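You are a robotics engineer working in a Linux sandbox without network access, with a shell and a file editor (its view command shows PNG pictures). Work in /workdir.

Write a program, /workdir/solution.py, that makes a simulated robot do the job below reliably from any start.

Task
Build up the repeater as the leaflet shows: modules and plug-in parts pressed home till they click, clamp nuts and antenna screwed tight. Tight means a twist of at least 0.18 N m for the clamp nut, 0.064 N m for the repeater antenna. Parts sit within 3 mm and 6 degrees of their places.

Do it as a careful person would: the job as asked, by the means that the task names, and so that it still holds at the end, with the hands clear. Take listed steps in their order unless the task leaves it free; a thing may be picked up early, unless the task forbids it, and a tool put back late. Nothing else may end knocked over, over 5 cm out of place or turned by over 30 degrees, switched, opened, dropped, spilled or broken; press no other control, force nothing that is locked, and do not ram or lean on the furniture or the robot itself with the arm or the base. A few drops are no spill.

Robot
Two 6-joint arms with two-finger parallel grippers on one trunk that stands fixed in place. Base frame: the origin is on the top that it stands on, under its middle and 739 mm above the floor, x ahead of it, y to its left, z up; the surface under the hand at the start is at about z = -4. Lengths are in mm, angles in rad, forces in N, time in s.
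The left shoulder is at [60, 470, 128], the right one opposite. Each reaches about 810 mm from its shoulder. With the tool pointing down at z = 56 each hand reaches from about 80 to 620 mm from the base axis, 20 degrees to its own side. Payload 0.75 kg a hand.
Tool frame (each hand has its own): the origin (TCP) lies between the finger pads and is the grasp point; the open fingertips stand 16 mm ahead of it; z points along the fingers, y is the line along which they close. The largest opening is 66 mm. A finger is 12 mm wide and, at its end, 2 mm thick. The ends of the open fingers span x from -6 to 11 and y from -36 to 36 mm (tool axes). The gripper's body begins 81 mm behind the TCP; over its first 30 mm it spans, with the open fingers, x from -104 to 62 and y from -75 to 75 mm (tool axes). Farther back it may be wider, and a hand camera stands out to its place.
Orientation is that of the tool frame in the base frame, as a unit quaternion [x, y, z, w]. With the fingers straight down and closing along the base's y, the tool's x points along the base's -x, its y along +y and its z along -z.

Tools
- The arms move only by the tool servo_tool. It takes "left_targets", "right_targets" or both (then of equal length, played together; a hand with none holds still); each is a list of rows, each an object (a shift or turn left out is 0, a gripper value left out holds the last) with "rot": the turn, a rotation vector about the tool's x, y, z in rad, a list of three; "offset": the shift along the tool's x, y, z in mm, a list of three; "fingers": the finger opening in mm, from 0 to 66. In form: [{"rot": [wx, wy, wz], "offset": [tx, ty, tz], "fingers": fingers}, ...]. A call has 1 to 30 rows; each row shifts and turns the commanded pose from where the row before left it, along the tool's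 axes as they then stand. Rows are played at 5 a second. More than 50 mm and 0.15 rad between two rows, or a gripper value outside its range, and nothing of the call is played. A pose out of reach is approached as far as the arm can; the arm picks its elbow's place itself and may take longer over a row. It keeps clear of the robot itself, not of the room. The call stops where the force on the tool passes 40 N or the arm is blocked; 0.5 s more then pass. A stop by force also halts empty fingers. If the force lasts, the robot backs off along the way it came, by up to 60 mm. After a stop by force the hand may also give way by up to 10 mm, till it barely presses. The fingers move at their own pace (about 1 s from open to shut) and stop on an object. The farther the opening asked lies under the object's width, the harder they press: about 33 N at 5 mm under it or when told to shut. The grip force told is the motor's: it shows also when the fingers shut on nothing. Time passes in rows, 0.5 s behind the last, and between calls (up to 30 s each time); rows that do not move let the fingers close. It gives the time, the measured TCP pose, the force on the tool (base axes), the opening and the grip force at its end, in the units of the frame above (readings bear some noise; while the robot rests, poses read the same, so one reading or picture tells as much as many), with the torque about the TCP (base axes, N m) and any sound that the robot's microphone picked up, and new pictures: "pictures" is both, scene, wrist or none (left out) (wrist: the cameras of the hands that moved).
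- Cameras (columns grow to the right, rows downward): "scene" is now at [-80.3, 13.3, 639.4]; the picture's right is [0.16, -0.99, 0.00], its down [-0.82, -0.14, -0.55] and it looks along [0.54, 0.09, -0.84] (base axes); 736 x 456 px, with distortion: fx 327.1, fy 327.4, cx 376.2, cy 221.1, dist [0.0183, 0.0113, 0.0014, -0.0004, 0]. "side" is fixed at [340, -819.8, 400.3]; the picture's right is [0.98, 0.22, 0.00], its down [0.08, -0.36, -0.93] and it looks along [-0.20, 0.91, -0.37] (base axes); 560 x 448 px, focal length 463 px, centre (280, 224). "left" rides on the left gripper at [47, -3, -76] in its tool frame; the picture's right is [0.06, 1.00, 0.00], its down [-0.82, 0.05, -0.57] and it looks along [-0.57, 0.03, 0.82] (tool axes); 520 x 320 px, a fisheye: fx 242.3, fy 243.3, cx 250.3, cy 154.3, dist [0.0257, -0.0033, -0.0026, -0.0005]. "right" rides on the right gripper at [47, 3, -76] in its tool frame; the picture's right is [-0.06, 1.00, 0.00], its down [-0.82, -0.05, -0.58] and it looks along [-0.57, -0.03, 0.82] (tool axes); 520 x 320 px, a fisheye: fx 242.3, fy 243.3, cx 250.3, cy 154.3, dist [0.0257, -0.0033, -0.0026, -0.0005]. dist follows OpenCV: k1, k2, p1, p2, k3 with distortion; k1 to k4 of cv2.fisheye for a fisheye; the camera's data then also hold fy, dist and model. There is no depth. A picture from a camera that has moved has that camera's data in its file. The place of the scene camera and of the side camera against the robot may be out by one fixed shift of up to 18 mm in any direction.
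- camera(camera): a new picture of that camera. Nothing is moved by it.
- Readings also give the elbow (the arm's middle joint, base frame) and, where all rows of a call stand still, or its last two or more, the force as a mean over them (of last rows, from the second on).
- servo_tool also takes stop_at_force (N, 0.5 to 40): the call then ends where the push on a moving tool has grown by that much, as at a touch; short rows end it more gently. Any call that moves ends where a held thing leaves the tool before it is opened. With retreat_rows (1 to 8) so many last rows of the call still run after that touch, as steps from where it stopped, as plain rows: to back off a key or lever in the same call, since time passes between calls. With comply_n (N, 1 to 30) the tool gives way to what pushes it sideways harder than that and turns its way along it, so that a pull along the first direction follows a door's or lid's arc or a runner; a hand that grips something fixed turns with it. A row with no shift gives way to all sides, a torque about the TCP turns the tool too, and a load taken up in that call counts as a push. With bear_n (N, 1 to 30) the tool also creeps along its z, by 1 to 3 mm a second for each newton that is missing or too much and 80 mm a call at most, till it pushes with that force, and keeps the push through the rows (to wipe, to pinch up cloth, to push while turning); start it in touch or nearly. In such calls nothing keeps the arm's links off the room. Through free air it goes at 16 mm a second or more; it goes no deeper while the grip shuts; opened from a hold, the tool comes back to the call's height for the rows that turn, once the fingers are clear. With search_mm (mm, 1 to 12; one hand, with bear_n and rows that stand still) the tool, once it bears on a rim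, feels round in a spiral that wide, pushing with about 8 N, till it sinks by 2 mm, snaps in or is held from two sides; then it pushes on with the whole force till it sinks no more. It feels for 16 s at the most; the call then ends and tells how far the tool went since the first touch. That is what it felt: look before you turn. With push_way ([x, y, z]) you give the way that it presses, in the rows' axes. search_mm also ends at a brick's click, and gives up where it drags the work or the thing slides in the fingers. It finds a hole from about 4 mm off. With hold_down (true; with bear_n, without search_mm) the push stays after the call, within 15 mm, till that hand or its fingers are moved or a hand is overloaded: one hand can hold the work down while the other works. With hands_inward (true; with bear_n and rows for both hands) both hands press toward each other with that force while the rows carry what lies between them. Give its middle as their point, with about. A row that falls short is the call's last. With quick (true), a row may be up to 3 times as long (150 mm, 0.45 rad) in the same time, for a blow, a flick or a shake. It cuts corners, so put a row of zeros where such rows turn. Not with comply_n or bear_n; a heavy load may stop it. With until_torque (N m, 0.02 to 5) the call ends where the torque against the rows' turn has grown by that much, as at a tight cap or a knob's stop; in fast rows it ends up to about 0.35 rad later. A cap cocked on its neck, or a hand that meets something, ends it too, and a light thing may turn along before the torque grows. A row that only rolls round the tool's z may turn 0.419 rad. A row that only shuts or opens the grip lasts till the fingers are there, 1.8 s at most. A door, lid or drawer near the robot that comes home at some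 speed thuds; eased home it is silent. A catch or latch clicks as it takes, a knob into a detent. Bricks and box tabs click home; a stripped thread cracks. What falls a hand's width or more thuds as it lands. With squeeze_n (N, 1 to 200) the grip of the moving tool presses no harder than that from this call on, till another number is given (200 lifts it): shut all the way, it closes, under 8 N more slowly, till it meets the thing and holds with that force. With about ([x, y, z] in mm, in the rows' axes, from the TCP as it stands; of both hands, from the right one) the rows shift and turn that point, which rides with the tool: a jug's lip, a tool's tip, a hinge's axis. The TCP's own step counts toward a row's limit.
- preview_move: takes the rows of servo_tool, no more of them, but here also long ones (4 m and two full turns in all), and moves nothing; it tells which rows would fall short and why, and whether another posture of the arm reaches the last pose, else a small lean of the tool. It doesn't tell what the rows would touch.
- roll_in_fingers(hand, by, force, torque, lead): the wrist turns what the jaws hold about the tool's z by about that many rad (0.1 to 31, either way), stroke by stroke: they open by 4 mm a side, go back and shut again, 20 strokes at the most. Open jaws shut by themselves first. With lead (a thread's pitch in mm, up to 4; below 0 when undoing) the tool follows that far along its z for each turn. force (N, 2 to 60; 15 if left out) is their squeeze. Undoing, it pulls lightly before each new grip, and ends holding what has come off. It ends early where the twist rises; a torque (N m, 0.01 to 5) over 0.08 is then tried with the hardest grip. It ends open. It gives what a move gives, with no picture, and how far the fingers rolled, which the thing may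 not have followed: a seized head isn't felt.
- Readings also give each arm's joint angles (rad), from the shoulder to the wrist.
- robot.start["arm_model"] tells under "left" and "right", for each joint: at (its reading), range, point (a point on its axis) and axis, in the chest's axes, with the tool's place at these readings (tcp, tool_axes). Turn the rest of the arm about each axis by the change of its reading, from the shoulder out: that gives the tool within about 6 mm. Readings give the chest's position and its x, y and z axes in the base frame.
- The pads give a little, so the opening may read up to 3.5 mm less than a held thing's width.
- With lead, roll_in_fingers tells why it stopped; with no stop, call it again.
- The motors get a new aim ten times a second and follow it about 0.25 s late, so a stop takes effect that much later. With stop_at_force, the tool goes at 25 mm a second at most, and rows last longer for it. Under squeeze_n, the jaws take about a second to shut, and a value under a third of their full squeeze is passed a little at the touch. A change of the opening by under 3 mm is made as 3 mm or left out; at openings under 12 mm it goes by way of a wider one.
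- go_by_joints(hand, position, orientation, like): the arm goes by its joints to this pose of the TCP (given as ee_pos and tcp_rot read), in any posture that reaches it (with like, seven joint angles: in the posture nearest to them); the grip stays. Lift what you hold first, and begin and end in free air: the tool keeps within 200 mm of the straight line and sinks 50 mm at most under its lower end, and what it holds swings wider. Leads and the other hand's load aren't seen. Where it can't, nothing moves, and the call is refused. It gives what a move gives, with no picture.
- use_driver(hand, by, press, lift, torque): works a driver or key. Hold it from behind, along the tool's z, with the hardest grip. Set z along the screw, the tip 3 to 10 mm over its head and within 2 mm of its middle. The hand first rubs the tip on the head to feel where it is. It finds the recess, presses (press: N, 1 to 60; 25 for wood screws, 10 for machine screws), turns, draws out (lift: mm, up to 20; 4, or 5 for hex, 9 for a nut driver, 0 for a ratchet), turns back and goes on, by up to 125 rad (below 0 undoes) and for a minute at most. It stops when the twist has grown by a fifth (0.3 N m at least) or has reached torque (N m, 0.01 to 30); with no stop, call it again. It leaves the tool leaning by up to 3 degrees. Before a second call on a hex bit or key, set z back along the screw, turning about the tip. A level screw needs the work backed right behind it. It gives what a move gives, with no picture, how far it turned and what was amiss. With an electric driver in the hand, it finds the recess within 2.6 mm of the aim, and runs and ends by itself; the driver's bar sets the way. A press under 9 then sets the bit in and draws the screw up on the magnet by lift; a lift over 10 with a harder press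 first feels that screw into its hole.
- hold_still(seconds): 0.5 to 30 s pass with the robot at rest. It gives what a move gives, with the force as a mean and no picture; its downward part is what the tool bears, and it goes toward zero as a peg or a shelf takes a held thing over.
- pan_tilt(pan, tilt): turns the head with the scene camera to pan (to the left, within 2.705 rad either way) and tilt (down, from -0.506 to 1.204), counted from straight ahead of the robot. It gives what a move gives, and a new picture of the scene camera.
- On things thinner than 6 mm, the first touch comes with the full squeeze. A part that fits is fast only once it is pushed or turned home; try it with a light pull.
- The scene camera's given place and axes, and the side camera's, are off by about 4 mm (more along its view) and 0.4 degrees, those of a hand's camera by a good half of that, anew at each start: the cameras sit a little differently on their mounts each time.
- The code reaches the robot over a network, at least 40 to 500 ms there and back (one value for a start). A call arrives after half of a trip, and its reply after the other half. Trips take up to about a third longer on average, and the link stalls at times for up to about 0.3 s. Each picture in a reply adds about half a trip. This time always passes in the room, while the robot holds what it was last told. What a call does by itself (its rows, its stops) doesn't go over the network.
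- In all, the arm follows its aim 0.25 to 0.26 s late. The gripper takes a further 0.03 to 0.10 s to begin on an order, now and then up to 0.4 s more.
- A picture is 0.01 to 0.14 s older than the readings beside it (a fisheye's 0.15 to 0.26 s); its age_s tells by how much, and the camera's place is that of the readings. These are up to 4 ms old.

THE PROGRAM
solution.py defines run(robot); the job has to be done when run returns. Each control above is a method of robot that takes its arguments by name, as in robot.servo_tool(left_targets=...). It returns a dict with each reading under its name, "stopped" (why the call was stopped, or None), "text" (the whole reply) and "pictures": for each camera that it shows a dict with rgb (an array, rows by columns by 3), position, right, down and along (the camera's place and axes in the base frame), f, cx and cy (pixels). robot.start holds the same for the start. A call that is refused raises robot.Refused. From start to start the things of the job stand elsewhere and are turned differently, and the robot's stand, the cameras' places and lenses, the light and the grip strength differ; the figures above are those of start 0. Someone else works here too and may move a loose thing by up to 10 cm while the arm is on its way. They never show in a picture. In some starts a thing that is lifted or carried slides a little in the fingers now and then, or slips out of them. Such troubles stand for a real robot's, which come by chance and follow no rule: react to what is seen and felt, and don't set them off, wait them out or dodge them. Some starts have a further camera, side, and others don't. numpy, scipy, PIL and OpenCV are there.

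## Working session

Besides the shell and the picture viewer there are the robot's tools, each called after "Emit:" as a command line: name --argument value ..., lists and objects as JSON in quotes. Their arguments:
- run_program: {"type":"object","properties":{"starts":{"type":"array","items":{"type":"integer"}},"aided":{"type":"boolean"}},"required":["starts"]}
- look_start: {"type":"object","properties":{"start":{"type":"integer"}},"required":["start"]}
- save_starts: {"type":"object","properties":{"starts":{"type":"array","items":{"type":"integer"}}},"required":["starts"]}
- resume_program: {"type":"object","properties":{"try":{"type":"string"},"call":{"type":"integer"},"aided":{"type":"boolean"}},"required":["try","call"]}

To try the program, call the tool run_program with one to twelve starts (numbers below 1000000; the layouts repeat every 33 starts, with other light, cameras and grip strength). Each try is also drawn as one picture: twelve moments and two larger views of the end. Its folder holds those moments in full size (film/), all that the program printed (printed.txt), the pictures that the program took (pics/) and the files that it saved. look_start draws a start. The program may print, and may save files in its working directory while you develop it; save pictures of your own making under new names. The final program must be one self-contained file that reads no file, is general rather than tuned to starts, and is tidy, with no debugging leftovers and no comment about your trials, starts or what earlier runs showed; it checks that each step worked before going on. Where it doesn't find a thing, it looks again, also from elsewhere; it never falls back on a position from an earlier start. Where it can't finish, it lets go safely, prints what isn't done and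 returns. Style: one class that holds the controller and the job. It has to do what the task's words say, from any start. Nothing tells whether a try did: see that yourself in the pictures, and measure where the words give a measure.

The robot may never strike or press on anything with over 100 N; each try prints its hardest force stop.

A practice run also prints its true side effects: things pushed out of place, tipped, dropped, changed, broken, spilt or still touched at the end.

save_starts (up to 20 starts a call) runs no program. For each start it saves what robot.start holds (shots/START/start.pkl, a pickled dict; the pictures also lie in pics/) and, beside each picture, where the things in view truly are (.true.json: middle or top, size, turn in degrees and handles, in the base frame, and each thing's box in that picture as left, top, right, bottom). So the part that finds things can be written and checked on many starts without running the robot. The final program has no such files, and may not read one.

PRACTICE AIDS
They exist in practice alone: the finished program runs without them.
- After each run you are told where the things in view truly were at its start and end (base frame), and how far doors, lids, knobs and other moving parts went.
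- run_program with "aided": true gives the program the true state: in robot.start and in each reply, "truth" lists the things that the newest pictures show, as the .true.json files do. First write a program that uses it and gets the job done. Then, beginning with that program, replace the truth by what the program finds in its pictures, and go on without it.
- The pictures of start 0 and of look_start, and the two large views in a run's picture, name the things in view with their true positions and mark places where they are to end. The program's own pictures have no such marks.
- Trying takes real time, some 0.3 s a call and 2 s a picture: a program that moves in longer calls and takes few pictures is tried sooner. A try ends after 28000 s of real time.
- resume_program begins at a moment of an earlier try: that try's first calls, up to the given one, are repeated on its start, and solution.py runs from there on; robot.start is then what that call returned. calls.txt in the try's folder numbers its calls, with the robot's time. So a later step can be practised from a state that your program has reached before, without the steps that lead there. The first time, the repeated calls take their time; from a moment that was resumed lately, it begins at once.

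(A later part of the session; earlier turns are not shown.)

```bash
cd /workdir; cat src/p0_head.py src/p1_geometry.py src/p2_arm.py src/p4_things.py src/p5_kit.py
```

```text
"""Builds up the repeater as its leaflet shows.

Every thing is found by fitting the edges of a model of it to the pictures.
The same fits calibrate the arms and tell how a part sits in the fingers.
Lengths are in mm, angles in rad, forces in N; poses are 4 x 4 matrices.
"""
import itertools
from types import SimpleNamespace as Record

import cv2
import numpy as np
from scipy import ndimage
from scipy.sparse import csgraph
from scipy.spatial.transform import Rotation


# ---------------------------------------------------------------- geometry

DEG = np.pi / 180
EX, EY, EZ = np.eye(3)


def unit(v):
    return v / (np.linalg.norm(v, axis=-1, keepdims=True) + 1e-12)


def dot(a, b):
    return (a * b).sum(-1)


def norm(v):
    return np.linalg.norm(v, axis=-1)


def wrap(angle, period=2 * np.pi):
    return (angle + period / 2) % period - period / 2


def shift(x=0.0, y=0.0, z=0.0):
    """A pose, or an array of them, that is shifted and not turned."""
    pose = np.zeros(np.broadcast(x, y, z).shape + (4, 4)) + np.eye(4)
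    pose[..., 0, 3], pose[..., 1, 3], pose[..., 2, 3] = x, y, z
    return pose


def turn(axis, angle):
    """A pose, or an array of them, that is turned about the axis "x", "y" or "z"."""
    i, j = {"x": (1, 2), "y": (2, 0), "z": (0, 1)}[axis]
    pose = np.zeros(np.shape(angle) + (4, 4)) + np.eye(4)
    pose[..., i, i] = pose[..., j, j] = np.cos(angle)
    pose[..., j, i], pose[..., i, j] = np.sin(angle), -np.sin(angle)
    return pose


def pose_of(position, axes):
    pose = np.eye(4)
    pose[:3, :3], pose[:3, 3] = axes, position
    return pose


def inverse(pose):
    return np.linalg.inv(pose)


def motion(step):
    """The pose for a shift and a rotation vector, six numbers in all."""
    return pose_of(step[:3], cv2.Rodrigues(np.array(step[3:6], float))[0])


def step_of(pose):
    """The inverse of motion()."""
    return np.r_[pose[:3, 3], Rotation.from_matrix(pose[:3, :3]).as_rotvec()]


def nudged(pose, step):
    """The pose shifted and turned about its own origin, in the outer axes."""
    return pose_of(pose[:3, 3] + step[:3], motion(step)[:3, :3] @ pose[:3, :3])


def difference(pose, origin):
    """The step for which nudged(origin, step) is the pose."""
    return step_of(pose_of(pose[:3, 3] - origin[:3, 3], pose[:3, :3] @ origin[:3, :3].T))


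def between(start, end, stride, swing=0.1):
    """Poses on the straight way from one pose to another, without the first."""
    step = difference(end, start)
    count = int(max(norm(step[:3]) / stride, norm(step[3:]) / swing)) + 1
    return np.array([nudged(start, step * (k + 1) / count) for k in range(count)])


def place(pose, points):
    """Points of a frame, or of each of an array of frames, in the outer frame."""
    offset = pose[..., :3, 3] if np.ndim(points) == 1 else pose[..., None, :3, 3]
    return np.asarray(points) @ np.swapaxes(pose[..., :3, :3], -1, -2) + offset


def heading(vector):
    return np.arctan2(vector[..., 1], vector[..., 0])

# ---------------------------------------------------------------- the arms

SHOULDERS = {"left": np.array([60, 470, 128.0]), "right": np.array([60, -470, 128.0])}
HANDS = list(SHOULDERS)
ELBOW_OFFSET, UPPER_ARM, FOREARM, HAND_LENGTH = 59.55, 300.0, 300.0, 199.75
JOINTS_LOW = np.array([-2.2, -1.5, 0.42, -2.95, 0.3, -2.97])
JOINTS_HIGH = np.array([2.2, 1.17, 2.85, 2.95, 2.15, 2.97])
# With the elbow straighter than this, the hand may truly be far from where it is read.
STRETCHED = 0.7
PARKED = np.array([0, -0.85, 1.9, 0, 1.7, 0])
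STIFFNESS = np.array([100, 245, 335, 91, 205, 20]) * 1e3
# A joint trails its aim by this much, and by a share of its sag.
FRICTION, FRICTION_SHARE = np.array([2.2, 3.3, 3.2, 1.5, 2.7, 2.5]) * 1e-3, 0.53


def arm_frames(hand, joints):
    """The poses of the upper arm, the forearm and the tool."""
    q = np.moveaxis(joints, -1, 0)
    upper = shift(*SHOULDERS[hand]) @ turn("z", q[0]) @ turn("y", q[1])
    fore = upper @ shift(ELBOW_OFFSET, 0, UPPER_ARM) @ turn("y", q[2] - np.pi / 2)
    wrist = fore @ shift(FOREARM) @ turn("x", q[3]) @ turn("y", q[4]) @ turn("x", q[5])
    return upper, fore, wrist @ shift(HAND_LENGTH) @ turn("y", np.pi / 2)


def tool_at(hand, joints):
    return arm_frames(hand, joints)[2]


def joints_for(hand, pose):
    """The joint angles for tool poses; the elbow is out of its range where they are too far."""
    axes = (pose @ turn("y", -np.pi / 2))[..., :3, :3]
    wrist = pose[..., :3, 3] - HAND_LENGTH * axes[..., 0] - SHOULDERS[hand]
    out, up, span, link = norm(wrist[..., :2]), wrist[..., 2], norm(wrist), np.hypot(ELBOW_OFFSET, UPPER_ARM)
    lean = np.arctan2(out, up) - np.arccos(np.clip((link ** 2 + span ** 2 - FOREARM ** 2) / (2 * link * span), -1, 1))
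    bend = np.arctan2(out - link * np.sin(lean), up - link * np.cos(lean)) % (2 * np.pi)
    shoulder = lean - np.arctan2(ELBOW_OFFSET, UPPER_ARM)
    m = (turn("y", np.pi / 2 - bend) @ turn("z", -heading(wrist)))[..., :3, :3] @ axes
    return np.stack([heading(wrist), shoulder, bend - shoulder, np.arctan2(m[..., 1, 0], -m[..., 2, 0]),
                     np.arccos(np.clip(m[..., 0, 0], -1, 1)), np.arctan2(m[..., 0, 1], m[..., 0, 2])], -1)


def leaned(hand, pose):
    """The tool pose, leaned about the fingertips as little as brings it well within reach."""
    pivot = shift(*place(pose, FINGER_TIP)) @ turn("z", heading(pose[:3, 3] - SHOULDERS[hand]))
    poses = pivot @ turn("y", -np.arange(0, 0.4, 0.004)) @ inverse(pivot) @ pose
    return poses[np.argmax(joints_for(hand, poses)[:, 2] > STRETCHED)]


def sag_of(hand, joints, push):
    """How far the soft joints give under the arm's weight, while the fingertips push down with a force."""
    _, fore, tool = arm_frames(hand, joints + 1e-5 * np.eye(7, 6))
    energy = 12.2 * fore[:, 2, 3] + 2660 * fore[:, 2, 0] + 580 * tool[:, 2, 2] - push * place(tool, FINGER_TIP)[:, 2]
    return (energy[6] - energy[:6]) / 1e-5 / STIFFNESS


def joint_room(joints):
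    """How far the joint that is nearest to the end of its range is from it."""
    return np.minimum(joints - JOINTS_LOW, JOINTS_HIGH - joints).min(-1)


def stretch(joints):
    return np.maximum(STRETCHED - joints[..., 2], 0)


def rows_for(change):
    """How many rows a change of the joint angles takes."""
    change = abs(change)
    return np.maximum.reduce([change.sum(-1) / 0.19, change.max(-1) / 0.11, change[..., :3].sum(-1) / 0.09])


def joint_path(start, end):
    """Joint angles from start to end, without the first, in steps that make one row each."""
    return np.linspace(start, end, int(rows_for(end - start)) + 2)[1:]


# Cross-sections of a finger: z, least x, greatest x, and its inner and outer face beyond the opening.
FINGER = np.array([(-75, -25, 24, 7, 21), (-50, -25, 28, 6.5, 21), (-40, -21.5, 23, 5.5, 20),
                   (-14, -12, 16.5, 3, 13), (16.4, -1.1, 8.6, 0, 2.3)])
HAND_CAMERA = np.array([47, 0, -76])
FINGER_TIP, PAD = np.array([3.75, 0, 16.4]), np.array([3.5, 0, 11])
# Balls (x, y, z, radius) that hold the gripper's body, its cameras and the forearm, with room to spare.
HAND_BALLS = np.array([(x, y, -97, 24) for x in (-12, 12) for y in (-64, -32, 0, 32, 64)]
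                      + [(50, 0, -89, 20), (-84, -10, -112, 34), (-84, 10, -112, 34), (-40, -22, -122, 30),
                         (-40, 22, -122, 30), (0, 0, -135, 42), (0, 0, -168, 42), (0, 0, -200, 45)])
FOREARM_BALLS = np.array([(x, 0, 0, 48) for x in range(0, 280, 45)])


def finger_corners(width, levels):
    """The corners of both fingers' cross-sections, by finger, level and corner."""
    low, high, inner, outer = (np.interp(levels, FINGER[:, 0], FINGER[:, k]) for k in range(1, 5))
    return np.array([[np.c_[x, side * (width / 2 + y), levels] for x in (low, high) for y in (inner, outer)]
                     for side in (-1, 1)]).swapaxes(1, 2)


def finger_balls(width):
    corners = finger_corners(width, np.array([16.4, 12, 7, 1, -6, -14, -22, -31, -40, -50, -62, -75]))
    points = np.concatenate([corners, corners[:, :, 1::2].mean(2, keepdims=True)], 2).reshape(-1, 3)
    return np.c_[points, (16.4 - points[:, 2]) * 0.04]


def balls_at(pose, balls):
    centres = place(pose, balls[:, :3])
    return np.concatenate([centres, 0 * centres[..., :1] + balls[:, 3:]], -1)


def clearance(balls, bodies, cap=30.0):
    """For each set of balls its least distance, up to the cap, from the (model, pose) bodies."""
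    flat = balls.reshape(-1, 4)
    gaps = np.full(len(flat), cap)
    if not len(flat):
        return np.zeros(balls.shape[:-2])
    low, high = (flat[:, :3] - flat[:, 3:] - cap).T.copy(), (flat[:, :3] + flat[:, 3:] + cap).T.copy()
    least, most = low.min(1), high.max(1)
    for shape, pose in bodies:
        for box in shape.boxes:
            middle, half = place(pose, (box[0] + box[1]) / 2), (box[1] - box[0]) / 2
            reach = abs(pose[:3, :3]) @ half
            if (least > middle + reach).any() or (most < middle - reach).any():
                continue
            near = np.flatnonzero(low[2] < middle[2] + reach[2])
            for k in (0, 1):
                near = near[(low[k, near] < middle[k] + reach[k]) & (high[k, near] > middle[k] - reach[k])]
            out = abs((flat[near, :3] - middle) @ pose[:3, :3]) - half
            gaps[near] = np.minimum(gaps[near], norm(np.maximum(out, 0)) + np.minimum(out.max(1), 0) - flat[near, 3])
    return gaps.reshape(balls.shape[:-1]).min(-1)

# ---------------------------------------------------------------- the bench and the kit
# The bench's frame and the chassis's lie on the table under the chassis: x to the right, y to the rear.

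def at(x, y, z):
    return np.array([x, y, z], float)


BAYS = {"red": -78, "blue": -26, "green": 26, "yellow": 78}
BAY_FLOOR, CHASSIS_TOP, MODULE_TOP, STUD_TOP = 12.0, 40.0, 72.0, 88.3
POST_X, POST_Y, BAR_REST = 116.0, 46.0, 12.0
SOCKET = at(117.8, -50.1, 50.5)
TRAY_AT = at(300, 10, 18)


def chassis_model():
    pieces = [solid((-136, y - 7, 0), (136, y + 7, CHASSIS_TOP - 0.6)) for y in (-68.5, 67.5)]
    ribs = np.r_[-136, np.add.outer(list(BAYS.values()), (-16.8, 16.8)).ravel(), 136]
    pieces += [solid((a, -75, 0), (b, 75, CHASSIS_TOP - 0.6)) for a, b in ribs.reshape(-1, 2)]
    for paint, x in BAYS.items():
        pieces += [oblong(at(x, -0.9, CHASSIS_TOP - 0.5), 33.7, 122.1, "dark"), oblong(at(x, 0, 13), 8.5, 60.5, "light"),
                   oblong(at(x, -75.6, 32.5), 32.4, 9.1, paint, up=EZ)]
    for x in (-POST_X, POST_X):
        pieces += [disc(at(x, POST_Y, MODULE_TOP + 0.3), 14.1, "light"),
                   solid((x - 6, POST_Y - 6, 0), (x + 6, POST_Y + 6, MODULE_TOP)),
                   solid((x - 2.3, POST_Y - 2.3, 0), (x + 2.3, POST_Y + 2.3, STUD_TOP))]
    return model(*pieces, disc(SOCKET, 18.2, "light"), solid(SOCKET - (8, 8, 12), SOCKET + (8, 8, 0)),
                 solid(SOCKET - (2.5, 2.5, 0), SOCKET + (2.5, 2.5, 9)), solid((-136, -75, 0), (136, 75, BAY_FLOOR - 0.5)))


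def tray_model():
    pieces = [oblong(TRAY_AT, 240, 209.8, "light"), solid(TRAY_AT - (120, 105, 18), TRAY_AT + (120, 105, 0))]
    pieces += [disc(TRAY_AT + (x + dx, -80.1, 0), 6.7, "dark") for x in (-90, -30, 30) for dx in (-17, 17)]
    pieces += [oblong(TRAY_AT + (x, -27, 0), 14.1, 7, "dark") for x in (-90, -30, 30, 90)]
    return model(*pieces, *(oblong(TRAY_AT + (x, 26, 0), 22.2, 5, "dark") for x in (-90, -30)))


def fingers_model(width):
    """The edges of the fingers that their own camera sees against what lies behind."""
    edges = []
    for ends in ([(14.84, 15, -14), (8.58, 2.53, 16.37)], [(8.58, 0, 16.37), (-1.09, 0, 16.38)],
                 [(-1.09, 0, 16.38), (-17.57, 4.48, -30)]):
        ends = np.array(ends) + width / 2 * EY
        edges += [strokes(*pair, 0 * EX, 0 * EX, "dark", spacing=1.5) for pair in (ends, ends[::-1] * (1, -1, 1))]
    return Record(edges=np.vstack(edges), screens=[])


CHASSIS, TRAY = chassis_model(), tray_model()
BAR_PAD = model(solid((-88, -16, -BAR_REST), (88, 16, -1)))
TABLE = model(solid((-1500, -1500, -100), (1500, 1500, 0)))
ROOM = model(solid((-800, -900, 0), (-600, 500, 900)), solid((-800, 362, 0), (1500, 600, 900)))
OTHER_KIT = model(solid((485, -48, 0), (730, 92, 22)), solid((485, -85, 15), (730, 115, 50)),
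                  solid((640, -90, 0), (730, 110, 90)), solid((715, -150, 0), (1400, 400, 330)))
LEAFLET = model(solid((-215, 0, -120), (215, 300, 0)))
LEAFLET_AT = shift(0, 152, 0) @ turn("x", 56 * DEG)
STAND = model(solid((-50, -50, 0), (50, 50, 60)), solid((-25, -58, 0), (25, 58, 45)), solid((-58, -25, 0), (58, 25, 45)),
              solid((-200, -30, 0), (28, 30, 200)), solid((-250, -60, 200), (0, 60, 720)),
              *(solid((-200, y - 106, -20), (60, y + 106, 80)) for y in (-470, 470)))
ARM_BASE = model(*(solid((-x, -y, -20), (x, y, z)) for x, y, z in ((104, 43, 80), (43, 104, 80), (58, 24, 200), (24, 58, 200))))
ARM_BASES = [(ARM_BASE, shift(*shoulder[:2]) @ turn("z", angle)) for shoulder in SHOULDERS.values() for angle in (0, np.pi / 4)]


def pinches(frame, width, points, angles, depths, final=True, cost=0.0):
    """Grasps that close along a frame's y, come from its z turned by an angle, and reach a depth past a point.

    Each row holds the tool's pose in the part's frame, the width, a cost and whether the part can be
    seated from it. Earlier points and depths are preferred.
    """
    rows = []
    for (i, point), angle, (k, depth), flip in itertools.product(enumerate(points), angles, enumerate(depths), (0, np.pi)):
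        pose = shift(*point) @ frame @ turn("y", np.pi + angle * DEG) @ turn("z", flip) @ shift(*(depth * EZ - FINGER_TIP))
        rows.append(np.r_[pose.ravel(), width, cost + 0.35 * i + 0.3 * k, final])
    return np.array(rows)


def fits_hand(shape, rows):
    """Which grasps keep the hand off the part, and the fingertips too when it stands off."""
    poses, body = rows[:, :16].reshape(-1, 4, 4), [(shape, np.eye(4))]
    return ((clearance(balls_at(poses, HAND_BALLS), body) > 8)
            & (clearance(balls_at(poses, finger_balls(rows[0, 16] + 4)), body) > 1)
            & (clearance(balls_at(poses @ shift(z=-STANDOFF), finger_balls(0)), body) > 6))


STANDOFF = 48.0
ACROSS_X, ACROSS_Y, ACROSS_Z = turn("z", np.pi / 2), np.eye(4), turn("x", np.pi / 2)
UPRIGHT, UPSIDE_DOWN = np.eye(4), turn("x", np.pi)
ON_BACK, ON_FRONT = turn("x", -np.pi / 2), turn("x", np.pi / 2)
ON_LEFT, ON_RIGHT = turn("y", -np.pi / 2), turn("y", np.pi / 2)


# By kind: how proud of its seat a part stands till it is made fast, how far it may tilt there,
# and from which side, in its own frame, a camera best sees how it lies.
KINDS = {"module": (11, 0.06, (1, 1.3, 1)), "bar": (2, 0.05, (0.3, 0.5, 1)), "nut": (6, 0.15, (0.4, 0.4, 1)),
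         "link": (2, 0.2, (0.5, 1, 0.5)), "fuse": (4.5, 0.4, (0.5, 1, 0.5)), "crystal": (2, 0.25, (0.5, 1, 0.5)),
         "knob": (2, 0.2, (0.5, 0.5, 1)), "key": (4, 0.15, (0.5, 1, 0.7)), "antenna": (3.5, 0.1, (1, 1, 1))}
FLAT_PLUGS = ("link", "fuse", "crystal", "key")
PLUGS = (*FLAT_PLUGS, "knob")


def part_of(name, kind, paint, shape, seat, depth, grasps, rests, turns, spots=()):
    """A part of the kit: its seat in the chassis's frame, how deep it goes in, and in how many turns it looks alike."""
    low, high = np.min(shape.boxes, (0, 1)), np.max(shape.boxes, (0, 1))
    corners = np.array(list(itertools.product(*zip(low, high))))
    skin = np.array(list(itertools.product(*(np.linspace(a, b, int((b - a) / 16) + 2) for a, b in zip(low, high)))))
    middle, grasps = (low + high) / 2, np.vstack([rows[fits_hand(shape, rows)] for rows in grasps])
    slant = np.arccos(unit(place(grasps[:, :16].reshape(-1, 4, 4), HAND_CAMERA))[:, 2]) / DEG
    views = 0.04 * np.maximum(abs(slant - 34) - 16, 0) + 5 * (slant > 55)
    proud, tilt, side = KINDS[kind]
    return Record(
        proud=proud, tilt=tilt, sides=np.array(list(itertools.product((-1, 1), repeat=3))) * side,
        lift=75.0 if kind == "module" else 40.0,
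        name=name, kind=kind, paint=paint, model=shape, seat=shift(*seat), depth=depth, spots=np.reshape(spots, (-1, 7)),
        middle=middle, size=high - low, top=high[2], balls=np.c_[skin, np.zeros(len(skin))],
        rests=[shift(z=-place(rest, corners - middle)[:, 2].min()) @ rest @ shift(*-middle) for rest in rests],
        twins=turn("z", np.arange(turns) * 2 * np.pi / turns),
        grasps=Record(poses=grasps[:, :16].reshape(-1, 4, 4), widths=grasps[:, 16], costs=grasps[:, 17],
                      final=grasps[:, 18] > 0, views=views),
        stands=[], holder=None, pose=None, trace=None, seated=False, ruled_out=[])


def module(name, paint, slot):
    body = block(32, 119.3, 2.5, 59.9, paint, 0.9)
    body.edges = body.edges[body.edges[:, 8] > -0.5]
    at_foot = body.edges[:, 11] < -0.5
    body.edges[at_foot, 9:12] = -body.edges[at_foot, 6:9]
    body.boxes = solid((-16, -60, 0), (16, 60, 60)).boxes
    pieces = [body, oblong(at(0, 32.7, 60), 24.8, 6.3, "dark"), oblong(at(0, -60, 46.1), 29.8, 9.3, "light", up=EZ)]
    pieces += [disc(at(x, -60, z), 4, "light", EZ) for x in (-11, 11) for z in (34.1, 55)]
    pieces += [oblong(at(16 * side, 0, 30), 70.2, 30.3, "light", side * EY, EZ) for side in (-1, 1)]
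    pieces += [disc(at(x, LINK_Y, 60), 5.3, "dark") for x in (-9, 9) if abs(BAYS[paint] + x) < 80]
    pieces += [oblong(at(0, FRONT_Y, 60), *slot, "dark"),
               rod(4.3, (60, 70), "light", y=REAR_Y) if paint == "green" else oblong(at(0, REAR_Y, 60), *slot, "dark")]
    spots = [(x, 60 * side, z, 0, side, 0, side) for x in (-8, -4, 0, 4, 8) for z in (44, 48) for side in (-1, 1)]
    spots += [(x, y, 30 + 30 * side, 0, 0, side, side) for x in (-8, 8) for y in (-38, -25, 0, 25, 42) for side in (-1, 1)]
    grasps = [pinches(ACROSS_X, 32, [(0, 0, 42), (0, -18, 42), (0, 18, 42)], range(-180, 180, 10), [3]),
              pinches(ACROSS_Z, 60, [(0, -4, 30), (0, -30, 30), (0, 34, 30)], range(0, 360, 10), [3, -4], final=False)]
    return part_of(name, "module", paint, model(*pieces), (BAYS[paint], -0.3, BAY_FLOOR), 25.3, grasps,
                   [ON_LEFT, ON_RIGHT, UPRIGHT, UPSIDE_DOWN, ON_BACK, ON_FRONT], 1, spots)


def plug(name, kind, paint, shape, x, y, body, depth):
    """A flat plug-in part; its frame lies under the middle of its body."""
    width, thickness, height = body
    span = height if kind == "link" else height + depth
    grasps = [pinches(ACROSS_X, width, [(0, 0, height - d) for d in (11, 8.5, 6)], np.arange(-135, 136, 7.5), [4, 2, 0]),
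              pinches(ACROSS_Y, thickness, [(0, 0, height - 12)], range(-60, 61, 15), [0], cost=0.3),
              pinches(ACROSS_Z, span, [(0, 0, height - span / 2)], range(0, 360, 15), [3, 1], final=False, cost=1.5)]
    part = part_of(name, kind, paint, shape, (x, y, MODULE_TOP), depth, grasps, [ON_BACK, ON_LEFT, UPSIDE_DOWN], 2)
    part.rests, part.stands = part.rests[:1], part.rests[1:] + [UPRIGHT]
    return part


def on_faces(thickness, z, width, height, paint):
    """Print or trim on both faces of a flat part."""
    return [oblong(at(0, side * thickness / 2, z), width, height, paint, -side * EX, EZ) for side in (-1, 1)]


def link(name, paint, x):
    shape = model(weighted(block(43.8, 11.7, 0, 19.8, paint, 2.3), 0.5 if paint == "dark" else 1),
                  *(weighted(rod(4.2, (-9.7, 0), "gold", x), 1.5) for x in (-17, 17)),
                  *on_faces(12.1, 11, 20, 6.4, "dark" if paint == "light" else "light"))
    return plug(name, "link", paint, shape, x, LINK_Y, (44, 12, 20), 10)


def fuse(name, y):
    shape = model(block(25.8, 9, 0, 19.9, "beige", 1), block(20.3, 3.7, -8, 1.5, "light", 1.5))
    return plug(name, "fuse", "beige", shape, BAYS["red"], y, (26, 9, 20), 8)


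def crystal(name, paint, bay, y):
    shape = model(block(19.5, 10.3, -0.5, 23.4, paint, 2.5), *on_faces(11.4, 1, 20.7, 2.9, "light"),
                  block(12, 5.7, -8.4, 1, "gold", 1.5), solid((-10, -5.5, 0), (10, 5.5, 2)))
    return plug(name, "crystal", paint, shape, BAYS[bay], y, (20, 11, 24), 8)


def plan_key():
    shape = model(block(18, 9.2, 0, 34.2, "red", 2.5), block(12, 5.7, -8.4, 1, "gold", 1.5))
    part = plug("plan key", "key", "red", shape, BAYS["green"], FRONT_Y, (18, 9, 34), 8)
    part.holder = TRAY_AT + (90, -80, 0)
    return part


def knob():
    grasps = [pinches(ACROSS_X, 20, [(0, 0, 9)], np.arange(-180, 180, 7.5), [4, 1])]
    return part_of("squelch knob", "knob", "dark", model(rod(19.1, (0, 17), "dark")), (BAYS["green"], REAR_Y, MODULE_TOP), 10,
                   grasps, [UPRIGHT, UPSIDE_DOWN, ON_BACK], 24)


def nut(name, x):
    shape = model(disc(at(0, 0, 14), 24.9, "any"), disc(at(0, 0, 14), 6, "dark"), disc(at(0, 0, 4), 24.9, "any", -EY),
                  disc(at(0, 0, 0), 13, "any", -EY), disc(at(0, 0, 0), 6, "dark", -EY),
                  solid((-12.5, -12.5, 4), (12.5, 12.5, 14)), solid((-6, -6, 0), (6, 6, 4)))
    grasps = [pinches(ACROSS_X, 25, [(0, 0, 9)], np.arange(-180, 180, 7.5), [3.5, 2, 0])]
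    return part_of(name, "nut", "light", shape, (x, POST_Y, MODULE_TOP + 10), STUD_TOP - MODULE_TOP - 10, grasps,
                   [UPRIGHT, UPSIDE_DOWN, ON_BACK], 24)


def antenna():
    shape = model(rod((15.8, 15, 12.5, 11.7), (0, 24, 38, 84), "dark"))
    grasps = [pinches(ACROSS_X, 12, [(0, 0, 60), (0, 0, 45)], range(-75, 76, 15), [3])]
    part = part_of("antenna", "antenna", "dark", shape, SOCKET, 3.5, grasps, [ON_BACK], 24)
    part.stands = [shift(z=-12), *shift(z=-12) @ turn("z", np.arange(0, 360, 60) * DEG) @ turn("x", 0.11)]
    part.holder = TRAY_AT + (90, 80, 0)
    return part


def clamp_bar():
    shape = model(oblong(at(0, 0, 10), 255.5, 15.4, "light"), solid((-128, -8, 0), (128, 8, 10)),
                  *(disc(at(x, 0, 10), 6.6, "dark") for x in (-POST_X, POST_X)))
    grasps = [pinches(ACROSS_Y, 16, [(0, 0, 5), (-15, 0, 5), (15, 0, 5)], range(-30, 31, 10), [2.5, 1])]
    return part_of("clamp bar", "bar", "light", shape, (0, POST_Y, MODULE_TOP), STUD_TOP - MODULE_TOP, grasps, [UPRIGHT], 2)


LINK_Y, FRONT_Y, REAR_Y = -48, -16, 14


def kit():
    """The parts in the leaflet's order."""
    return [module("power module", "red", (21.4, 4.5)), module("receiver module", "blue", (12.7, 6.1)),
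            module("control module", "green", (12.7, 6.1)), module("transmitter module", "yellow", (12.7, 6.1)),
            clamp_bar(), nut("left clamp nut", -POST_X), nut("right clamp nut", POST_X),
            link("orange link", "orange", -52), link("white link", "light", 0), link("black link", "dark", 52),
            fuse("rear fuse", REAR_Y), fuse("front fuse", FRONT_Y),
            crystal("teal crystal", "teal", "blue", REAR_Y), crystal("purple crystal", "purple", "blue", FRONT_Y),
            crystal("brown crystal", "brown", "yellow", REAR_Y), crystal("pink crystal", "pink", "yellow", FRONT_Y),
            knob(), plan_key(), antenna()]
```

```bash
cd /workdir && cat src/p6_class.py
```

```text
# ---------------------------------------------------------------- the job

# What the pictures calibrate: the joints' zeros, the cameras' mounts and the places of bench, chassis and tray.
ZEROS = {"left": slice(0, 6), "right": slice(6, 12)}
MOUNTS = {"left": slice(12, 18), "right": slice(18, 24)}
BENCH_PLACE, CHASSIS_PLACE, TRAY_PLACE = slice(24, 28), slice(28, 31), slice(31, 34)
FIRST_DOUBT = np.r_[[0.012, 0.012, 0.012, 0.035, 0.035, 0.035] * 2, [2, 2, 2, 0.004, 0.004, 0.004] * 2,
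                    12, 12, 6, 0.04, 7, 7, 0.03, 0.1, 0.1, 0.001]
DRIFT = np.r_[[0.0003] * 12, [0.03, 0.03, 0.03, 0.0001, 0.0001, 0.0001] * 2,
              0.02, 0.02, 0.02, 0, 0.15, 0.15, 0.001, 0.1, 0.1, 0.0005]
SHOVE = np.array([12, 12, 0.06])
OPEN, PICK_GAPE, SEAT_GAPE = 66.0, 12.0, 3.0
REGRASP, ATTEMPTS = 4.0, 8
LEVER = np.array([1, 1, 1, 150, 150, 150])
TORQUES, PITCH, STROKE = {"nut": 0.18, "antenna": 0.064}, 1.0, 5.3
# Points of the bench that each hand looks at in a survey, and its bearing in degrees.
OUTLOOKS = {"right": [(330, -150, 0), (150, 30, 180), (300, 160, 120), (390, 240, 40), (420, 10, 90)],
            "left": [(60, -150, 0), (20, 80, 180), (-60, 0, -90), (-150, -140, -90), (-280, 80, -60), (-450, 0, 0)]}


class RepeaterJob:
    """Drives the robot and builds the repeater."""

    def __init__(self, robot):
        self.robot, self.reading = robot, robot.start
        self.state, self.doubt = np.zeros(len(FIRST_DOUBT)), np.diag(FIRST_DOUBT ** 2)
        self.aims = dict.fromkeys(HANDS)
        self.senses = {hand: np.zeros(6) for hand in HANDS}
        self.push, self.clicked, self.jolted = 0.0, False, set()
        self.goals, self.mounts, self.dice = {}, {}, np.random.default_rng(0)
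        self.parts, self.pads = kit(), []
        self.held = self.grip = self.busy = None
        self.grips, self.shares = [], []

    # ------------------------------------------------------------ where things are

    def read_pose(self, hand):
        return pose_of(self.reading[f"{hand}_ee_pos"], Rotation.from_quat(self.reading[f"{hand}_tcp_rot"]).as_matrix())

    def joints(self, hand):
        return joints_for(hand, self.read_pose(hand)) + self.state[ZEROS[hand]]

    def tool(self, hand):
        return tool_at(hand, self.joints(hand))

    def opening(self, hand):
        return self.reading[f"{hand}_grip_width"]

    def bench(self, state=None):
        x, y, z, yaw = (self.state if state is None else state)[BENCH_PLACE]
        return shift(x, y, z) @ turn("z", yaw)

    def chassis(self, state=None):
        x, y, yaw = (self.state if state is None else state)[CHASSIS_PLACE]
        return self.bench(state) @ shift(x, y) @ turn("z", yaw)

    def tray(self, state=None):
        x, y, yaw = (self.state if state is None else state)[TRAY_PLACE]
        return self.bench(state) @ shift(*TRAY_AT + (x, y, 0)) @ turn("z", yaw) @ shift(*-TRAY_AT)

    def bodies(self, without=None):
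        """Everything that stands in the way, as (model, pose) pairs."""
        bench = self.bench()
        fixed = [(TABLE, bench), (TRAY, self.tray()), (ROOM, bench), (OTHER_KIT, bench), (CHASSIS, self.chassis()),
                 (LEAFLET, bench @ LEAFLET_AT), (STAND, np.eye(4)), *ARM_BASES, *self.pads]
        return fixed + [(part.model, part.pose) for part in self.parts
                        if part.pose is not None and part is not without and part is not self.held]

    def hiders(self, without=None):
        """What may hide things from a camera, as (model, pose) pairs."""
        return [(CHASSIS, self.chassis()), (TRAY, self.tray()), (TABLE, shift(z=-3) @ self.bench()),
                *((shape, shift(z=-3) @ pose) for shape, pose in self.pads)] + [
            (part.model, part.pose) for part in self.parts if part.pose is not None and part is not without]

    def own_room(self, hand, joints, width):
        """How much nearer to the arm's base the robot, which goes by its readings, would let the hand come."""
        tools = tool_at(hand, joints - self.state[ZEROS[hand]])
        return clearance(balls_at(tools, np.r_[HAND_BALLS, finger_balls(width)]), ARM_BASES, 40.0) - 10

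    def room_at(self, hand, joints, width, bodies):
        """How much room the arm has at each of these joint angles; less than none where it would pick another posture."""
        _, fore, tool = arm_frames(hand, joints)
        balls = [balls_at(tool, np.r_[HAND_BALLS, finger_balls(width)]), balls_at(fore, FOREARM_BALLS)]
        if self.held:
            balls.append(balls_at(tool @ self.grip, self.held.balls))
        room = np.minimum(clearance(np.concatenate(balls, -2), bodies), self.own_room(hand, joints, width))
        return np.where(abs(joints_for(hand, tool) - joints).max(-1) < 0.01, room, -99)

    # ------------------------------------------------------------ moving

    def play(self, hand, path, fingers=None, push=0.0, **options):
        """Moves along true joint angles, one row each, and ends pushing down with about this force."""
        if self.aims[hand] is None:
            self.take_aim(hand)
        rows = []
        for goal, self.push in zip(path, np.linspace(self.push, push, len(path) + 1)[1:]):
            self.senses[hand] = np.clip(self.senses[hand] + (goal - self.goals[hand]) / 0.0007, -1, 1)
            self.goals[hand] = goal
            for pose in between(self.aims[hand], self.aim_for(hand, goal), 49, 0.148):
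                step = step_of(inverse(self.aims[hand]) @ pose)
                if norm(step[:3]) < 0.6 and norm(step[3:]) < 0.006:
                    rows.append({})
                else:
                    rows.append({"offset": step[:3].tolist(), "rot": step[3:].tolist()})
                    self.aims[hand] = pose
        if fingers is not None:
            rows[0]["fingers"] = float(fingers)
        chunks = np.array_split(rows, (len(rows) + 29) // 30)
        for chunk in chunks:
            extra = options if chunk is chunks[-1] else {**options, "pictures": "none"}
            self.command("servo_tool", **{f"{hand}_targets": list(chunk)}, **extra)
            if self.reading["stopped"]:
                raise RuntimeError(self.reading["stopped"])
            if "out of reach" in self.reading["text"]:
                self.jolted.add(hand)
                if norm(self.lag(hand) * LEVER) > 10 + push:
                    self.take_aim(hand)
                    raise RuntimeError("out of reach")

    def command(self, control, **arguments):
        """Calls a control and keeps its reply. After a stop the commanded poses are the measured ones."""
        self.reading = getattr(self.robot, control)(**arguments)
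        self.clicked |= any("heard" in line and ("snap" in line or "click" in line)
                            for line in self.reading["text"].splitlines())
        if self.reading["stopped"]:
            self.push, self.jolted = 0.0, set(HANDS)
            for hand in HANDS:
                self.aims[hand], self.goals[hand] = self.read_pose(hand), self.joints(hand)

    def aim_for(self, hand, goal):
        """The pose to command so that the joints, with their sag and friction, come to the goal."""
        sag = sag_of(hand, goal, self.push)
        trail = (FRICTION + FRICTION_SHARE * abs(sag)) * self.senses[hand]
        return tool_at(hand, goal - self.state[ZEROS[hand]] - sag + trail)

    def take_aim(self, hand):
        """Sets the commanded pose, from which rows count, to a known one."""
        self.goals[hand], self.senses[hand] = self.joints(hand), np.zeros(6)
        aim = self.aims[hand] = self.aim_for(hand, self.goals[hand])
        self.jolted.discard(hand)
        self.command("go_by_joints", hand=hand, position=aim[:3, 3].tolist(), like=list(self.reading[f"{hand}_joint angles"]),
                     orientation=Rotation.from_matrix(aim[:3, :3]).as_quat().tolist())

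    def lag(self, hand):
        """The step from the tool's goal to where it is."""
        return difference(self.tool(hand), tool_at(hand, self.goals[hand]))

    def trim(self, hand):
        """Learns from where a move through free air ended."""
        lag = self.lag(hand)
        self.aims[hand] = nudged(self.aims[hand], lag * np.clip(norm(lag * LEVER) / 7, 0.3, 0.9))
        if norm(lag * LEVER) > 9:
            self.jolted.add(hand)

    def settle(self, hand):
        """Brings the tool nearer to its goal, from a little above it, if it has come to rest off it."""
        goal = tool_at(hand, self.goals[hand])
        for _ in range(2):
            if 2.5 < norm(self.lag(hand)[:3]) < 10:
                self.glide(hand, shift(z=8 + max(self.lag(hand)[2], 0)) @ goal, 2, 2)
                self.trim(hand)
                self.glide(hand, goal, 1.5, 2)
        if norm(self.lag(hand)[:3]) > 5:
            raise RuntimeError("the fingers are blocked")

    def route(self, hand, goal):
        """The shortest free path of joint angles to the goal, by way of some postures around the straight one."""
        if joint_room(goal) < -0.1:
            raise RuntimeError("out of reach")
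        ends, bodies, width = np.array([self.joints(hand), goal]), self.bodies(), self.opening(hand)
        tools = tool_at(hand, ends)
        ends = joints_for(hand, tools)
        rooms = self.room_at(hand, ends, width, bodies)

        def free(start, end):
            dense = np.linspace(start, end, 2 * len(joint_path(start, end)) + 1)
            away = norm(tool_at(hand, dense)[:, None, :3, 3] - tools[:, :3, 3])
            return (self.room_at(hand, dense, width, bodies) >= np.minimum((rooms - 1.5 + 0.15 * away).min(1), 15)).all()

        scatter = self.dice.random((3, 150, 6))
        near = ends[0] + scatter[0] * (goal - ends[0]) + scatter[1] - 0.5 + scatter[2, :, :1] * (0, -0.7, 0, 0, 0, 0)
        near = np.vstack([joints_for(hand, shift(z=z) @ tools) for z in (40, 90, 160)] + [PARKED, near])
        near = np.clip(near, JOINTS_LOW, JOINTS_HIGH)
        stops = np.r_[ends, near[self.room_at(hand, near, width, bodies) > 8]]
        lengths, tested = rows_for(stops[:, None] - stops) + 3, set()
        for _ in range(400):
            before, way = csgraph.dijkstra(lengths, indices=1, return_predecessors=True)[1], [0]
            if before[0] < 0:
                break
            while way[-1] != 1:
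                way.append(before[way[-1]])
            legs = list(zip(way, way[1:]))
            blocked = [(a, b) for a, b in legs if (a, b) not in tested and not free(stops[a], stops[b])]
            if not blocked:
                return np.vstack([[*joint_path(stops[a], stops[b]), stops[b]] for a, b in legs])
            tested.update(legs)
            for a, b in blocked:
                lengths[a, b] = lengths[b, a] = 0
        raise RuntimeError("no free way for the arm")

    def travel(self, hand, goal, **options):
        """Takes a hand to these joint angles, after the other one has made room."""
        if self.busy != hand:
            self.park()
        self.busy = hand
        if hand in self.jolted:
            self.take_aim(hand)
        self.play(hand, [*self.route(hand, goal), goal], **options)
        self.trim(hand)

    def glide(self, hand, pose, stride=12, rests=0, **options):
        """Moves the tool straight to a pose, by the stride in each row."""
        path = joints_for(hand, between(tool_at(hand, self.goals[hand]), pose, stride))
        if joint_room(path).min() < -0.1:
            raise RuntimeError("out of reach")
        self.play(hand, [*path] + [path[-1]] * rests, **options)

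    def relax(self, hand, push=0.0, goal=None, **options):
        """Lets the arm rest without strain where it is, or at joint angles nearby."""
        self.goals[hand], self.senses[hand] = self.joints(hand) if goal is None else goal, np.zeros(6)
        self.play(hand, [self.goals[hand]] * 2, push=push, **options)

    def fingers(self, hand, width, **options):
        self.command("servo_tool", **{f"{hand}_targets": [{"fingers": float(width)}, {}]}, **options)

    # ------------------------------------------------------------ seeing

    def camera_of(self, view, state, jitter=np.zeros(6)):
        """The true pose of a view's camera by a calibration."""
        if view.hand is None:
            return nudged(view.given, jitter)
        tool = tool_at(view.hand, view.joints + state[ZEROS[view.hand]] + jitter)
        return tool @ nudged(self.mounts[view.hand], state[MOUNTS[view.hand]])

    def last_view(self, camera):
        """The view of the last reply, with the robot's own parts marked as not clear."""
        view = make_view(self.reading["pictures"][camera])
        view.hand, view.given = camera if camera in HANDS else None, view.pose
        if view.hand:
            view.joints = joints_for(camera, self.read_pose(camera))
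            view.pose = self.camera_of(view, self.state)
            if self.held:
                self.held.pose = self.tool(camera) @ self.grip
            corners = place(inverse(view.pose) @ self.tool(camera), finger_corners(self.opening(camera), FINGER[:, 0]))
            cover(view, np.concatenate([corners[:, 1:], corners[:, :-1]], 2).reshape(-1, 8, 3), 3)
        return view

    def register(self, view, tries=3):
        """Finds the view's true pose by the chassis and the tray, and learns from it."""
        size = len(self.state)
        self.doubt = self.doubt + np.diag(DRIFT ** 2)
        jitter = (0.0008 + 0.08 * stretch(view.joints), 0.0008) if view.hand else (7, 0.007)
        root = np.diag(np.r_[np.zeros(size), np.repeat(jitter, 3)])
        root[:size, :size] = np.linalg.cholesky(self.doubt)
        hiders = self.hiders()
        modules = [(part, self.hiders(part)) for part in self.parts if part.seated and part.kind == "module"]

        def sights_at(x):
            state = self.state + x[:size]
            camera, chassis = self.camera_of(view, state, x[size:]), self.chassis(state)
            return [sight_of(view, CHASSIS, chassis, camera, hiders[1:]),
                    sight_of(view, TRAY, self.tray(state), camera, hiders[:1] + hiders[2:]),
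                    *(sight_of(view, part.model, chassis @ part.seat, camera, others) for part, others in modules)]

        result = fit(sights_at, root, tries)
        for own, sights in ((CHASSIS_PLACE, np.arange(len(modules) + 2) != 1), (TRAY_PLACE, [1])):
            if view.hand and result.found[sights].sum() < 0.5 * result.sought[sights].sum() - 5:
                shoved = fit(sights_at, np.c_[root, np.eye(len(root))[:, own] * SHOVE], tries)
                result = shoved if shoved.share > result.share + 0.1 else result
        good = result.share > 0.55 and result.found.sum() > 40
        if good:
            self.state, self.doubt = self.state + result.x[:size], result.cov[:size, :size]
            view.pose = self.camera_of(view, self.state, result.x[size:])
            for part in self.parts:
                part.pose = self.chassis() @ part.seat if part.seated else part.pose
        return good

    def find_mounts(self):
        """Finds where each hand's camera sits by the fingers in its first picture."""
        for hand in HANDS:
            view = make_view(self.reading["pictures"][hand])
            mount = self.mounts[hand] = inverse(self.read_pose(hand)) @ view.pose
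            fingers, own = fingers_model(self.opening(hand)), MOUNTS[hand]
            result = fit(lambda x: [sight_of(view, fingers, np.eye(4), nudged(mount, x))], FIRST_DOUBT[own])
            if result.share > 0.6:
                self.state[own], self.doubt[own, own] = result.x, result.cov

    def find_bench(self, view):
        """Finds the dark chassis beside the light tray."""
        x, y = np.meshgrid(np.arange(-160, 441, 4), np.arange(-120, 121, 4))
        pattern = np.float32((abs(x - TRAY_AT[0]) < 120) & (abs(y - TRAY_AT[1]) < 105)) - 0.4 * ((abs(x) < 135) & (abs(y) < 75))
        xs, ys, guesses = np.arange(-700, 900, 4), np.arange(0, 760, 4), []
        for yaw in np.arange(-120, -59, 3) * DEG:
            frame = shift(z=20) @ turn("z", yaw)
            scores = cv2.matchTemplate(plan_of(view, frame, xs, ys)[0].mean(2), np.float32(pattern), cv2.TM_CCOEFF_NORMED)
            guesses += [(scores[j, i], *place(frame, at(xs[i] + 160, ys[j] + 120, -25)), yaw)
                        for j, i in np.argwhere(scores == ndimage.maximum_filter(scores, 15))]
        for _, *self.state[BENCH_PLACE] in sorted(guesses, reverse=True)[:25]:
            if self.register(view, 6):
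                return True
        self.state[BENCH_PLACE] = 0
        return False

    def park(self):
        """Takes the arms out of the way."""
        for hand in HANDS:
            if hand not in self.goals:
                start = self.joints(hand)
                raised = start - (0, 0.2, 0, 0, 0, 0)
                self.play(hand, np.r_[joint_path(start, raised), joint_path(raised, PARKED)], fingers=OPEN)
        if self.busy:
            self.travel(self.busy, PARKED, fingers=OPEN)
            self.busy = None

    def look_at(self, hands, point, distance, side=EZ, bearing=None, without=None):
        """Takes a picture of a point, from as near to the given side as an arm can; None if none can."""
        yaw, pitch, roll, farther = (a.ravel() for a in np.meshgrid(
            np.arange(0, 360, 20) * DEG, np.arange(-72, 49, 12) * DEG, (-0.4, 0, 0.4), (0, 40, 90)))
        gaze, reach = at(-np.sin(20 * DEG), 0, np.cos(20 * DEG)), distance + farther
        poses = shift(*point) @ turn("z", yaw) @ turn("y", np.pi - pitch) @ turn("x", roll)
        sides = -poses[:, :3, :3] @ gaze
        poses = poses @ shift(*-(HAND_CAMERA + np.outer(reach, gaze)).T)
        cost = 8 * norm(sides - unit(side)) + abs(roll) + 0.04 * farther + (0 if bearing is None else abs(wrap(yaw - bearing)))
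        options, bodies = [], self.bodies()
        for hand in hands:
            joints = joints_for(hand, poses)
            costs = (cost + 0.3 * abs(joints - self.joints(hand)).sum(1) + 12 * stretch(joints)
                     + 0.01 * norm(point - SHOULDERS[hand]))
            order = [k for k in np.argsort(costs) if joint_room(joints[k]) > 0]
            for batch in np.array_split(order, len(order) // 60 + 1) if order else ():
                rays = point + sides[batch, None] * np.linspace(15, reach[batch], 20).T[..., None]
                good = batch[(self.room_at(hand, joints[batch], OPEN, bodies) > 18)
                             & (clearance(np.concatenate([rays, 0 * rays[..., :1]], -1), self.bodies(without)) > 2)]
                if len(good):
                    options.append((costs[good[0]], hand, joints[good[0]]))
                    break
        if not options:
            return None
        _, hand, joints = min(options)
        self.travel(hand, joints, fingers=OPEN, pictures="wrist")
        view = self.last_view(hand)
        self.register(view)
        return view
```

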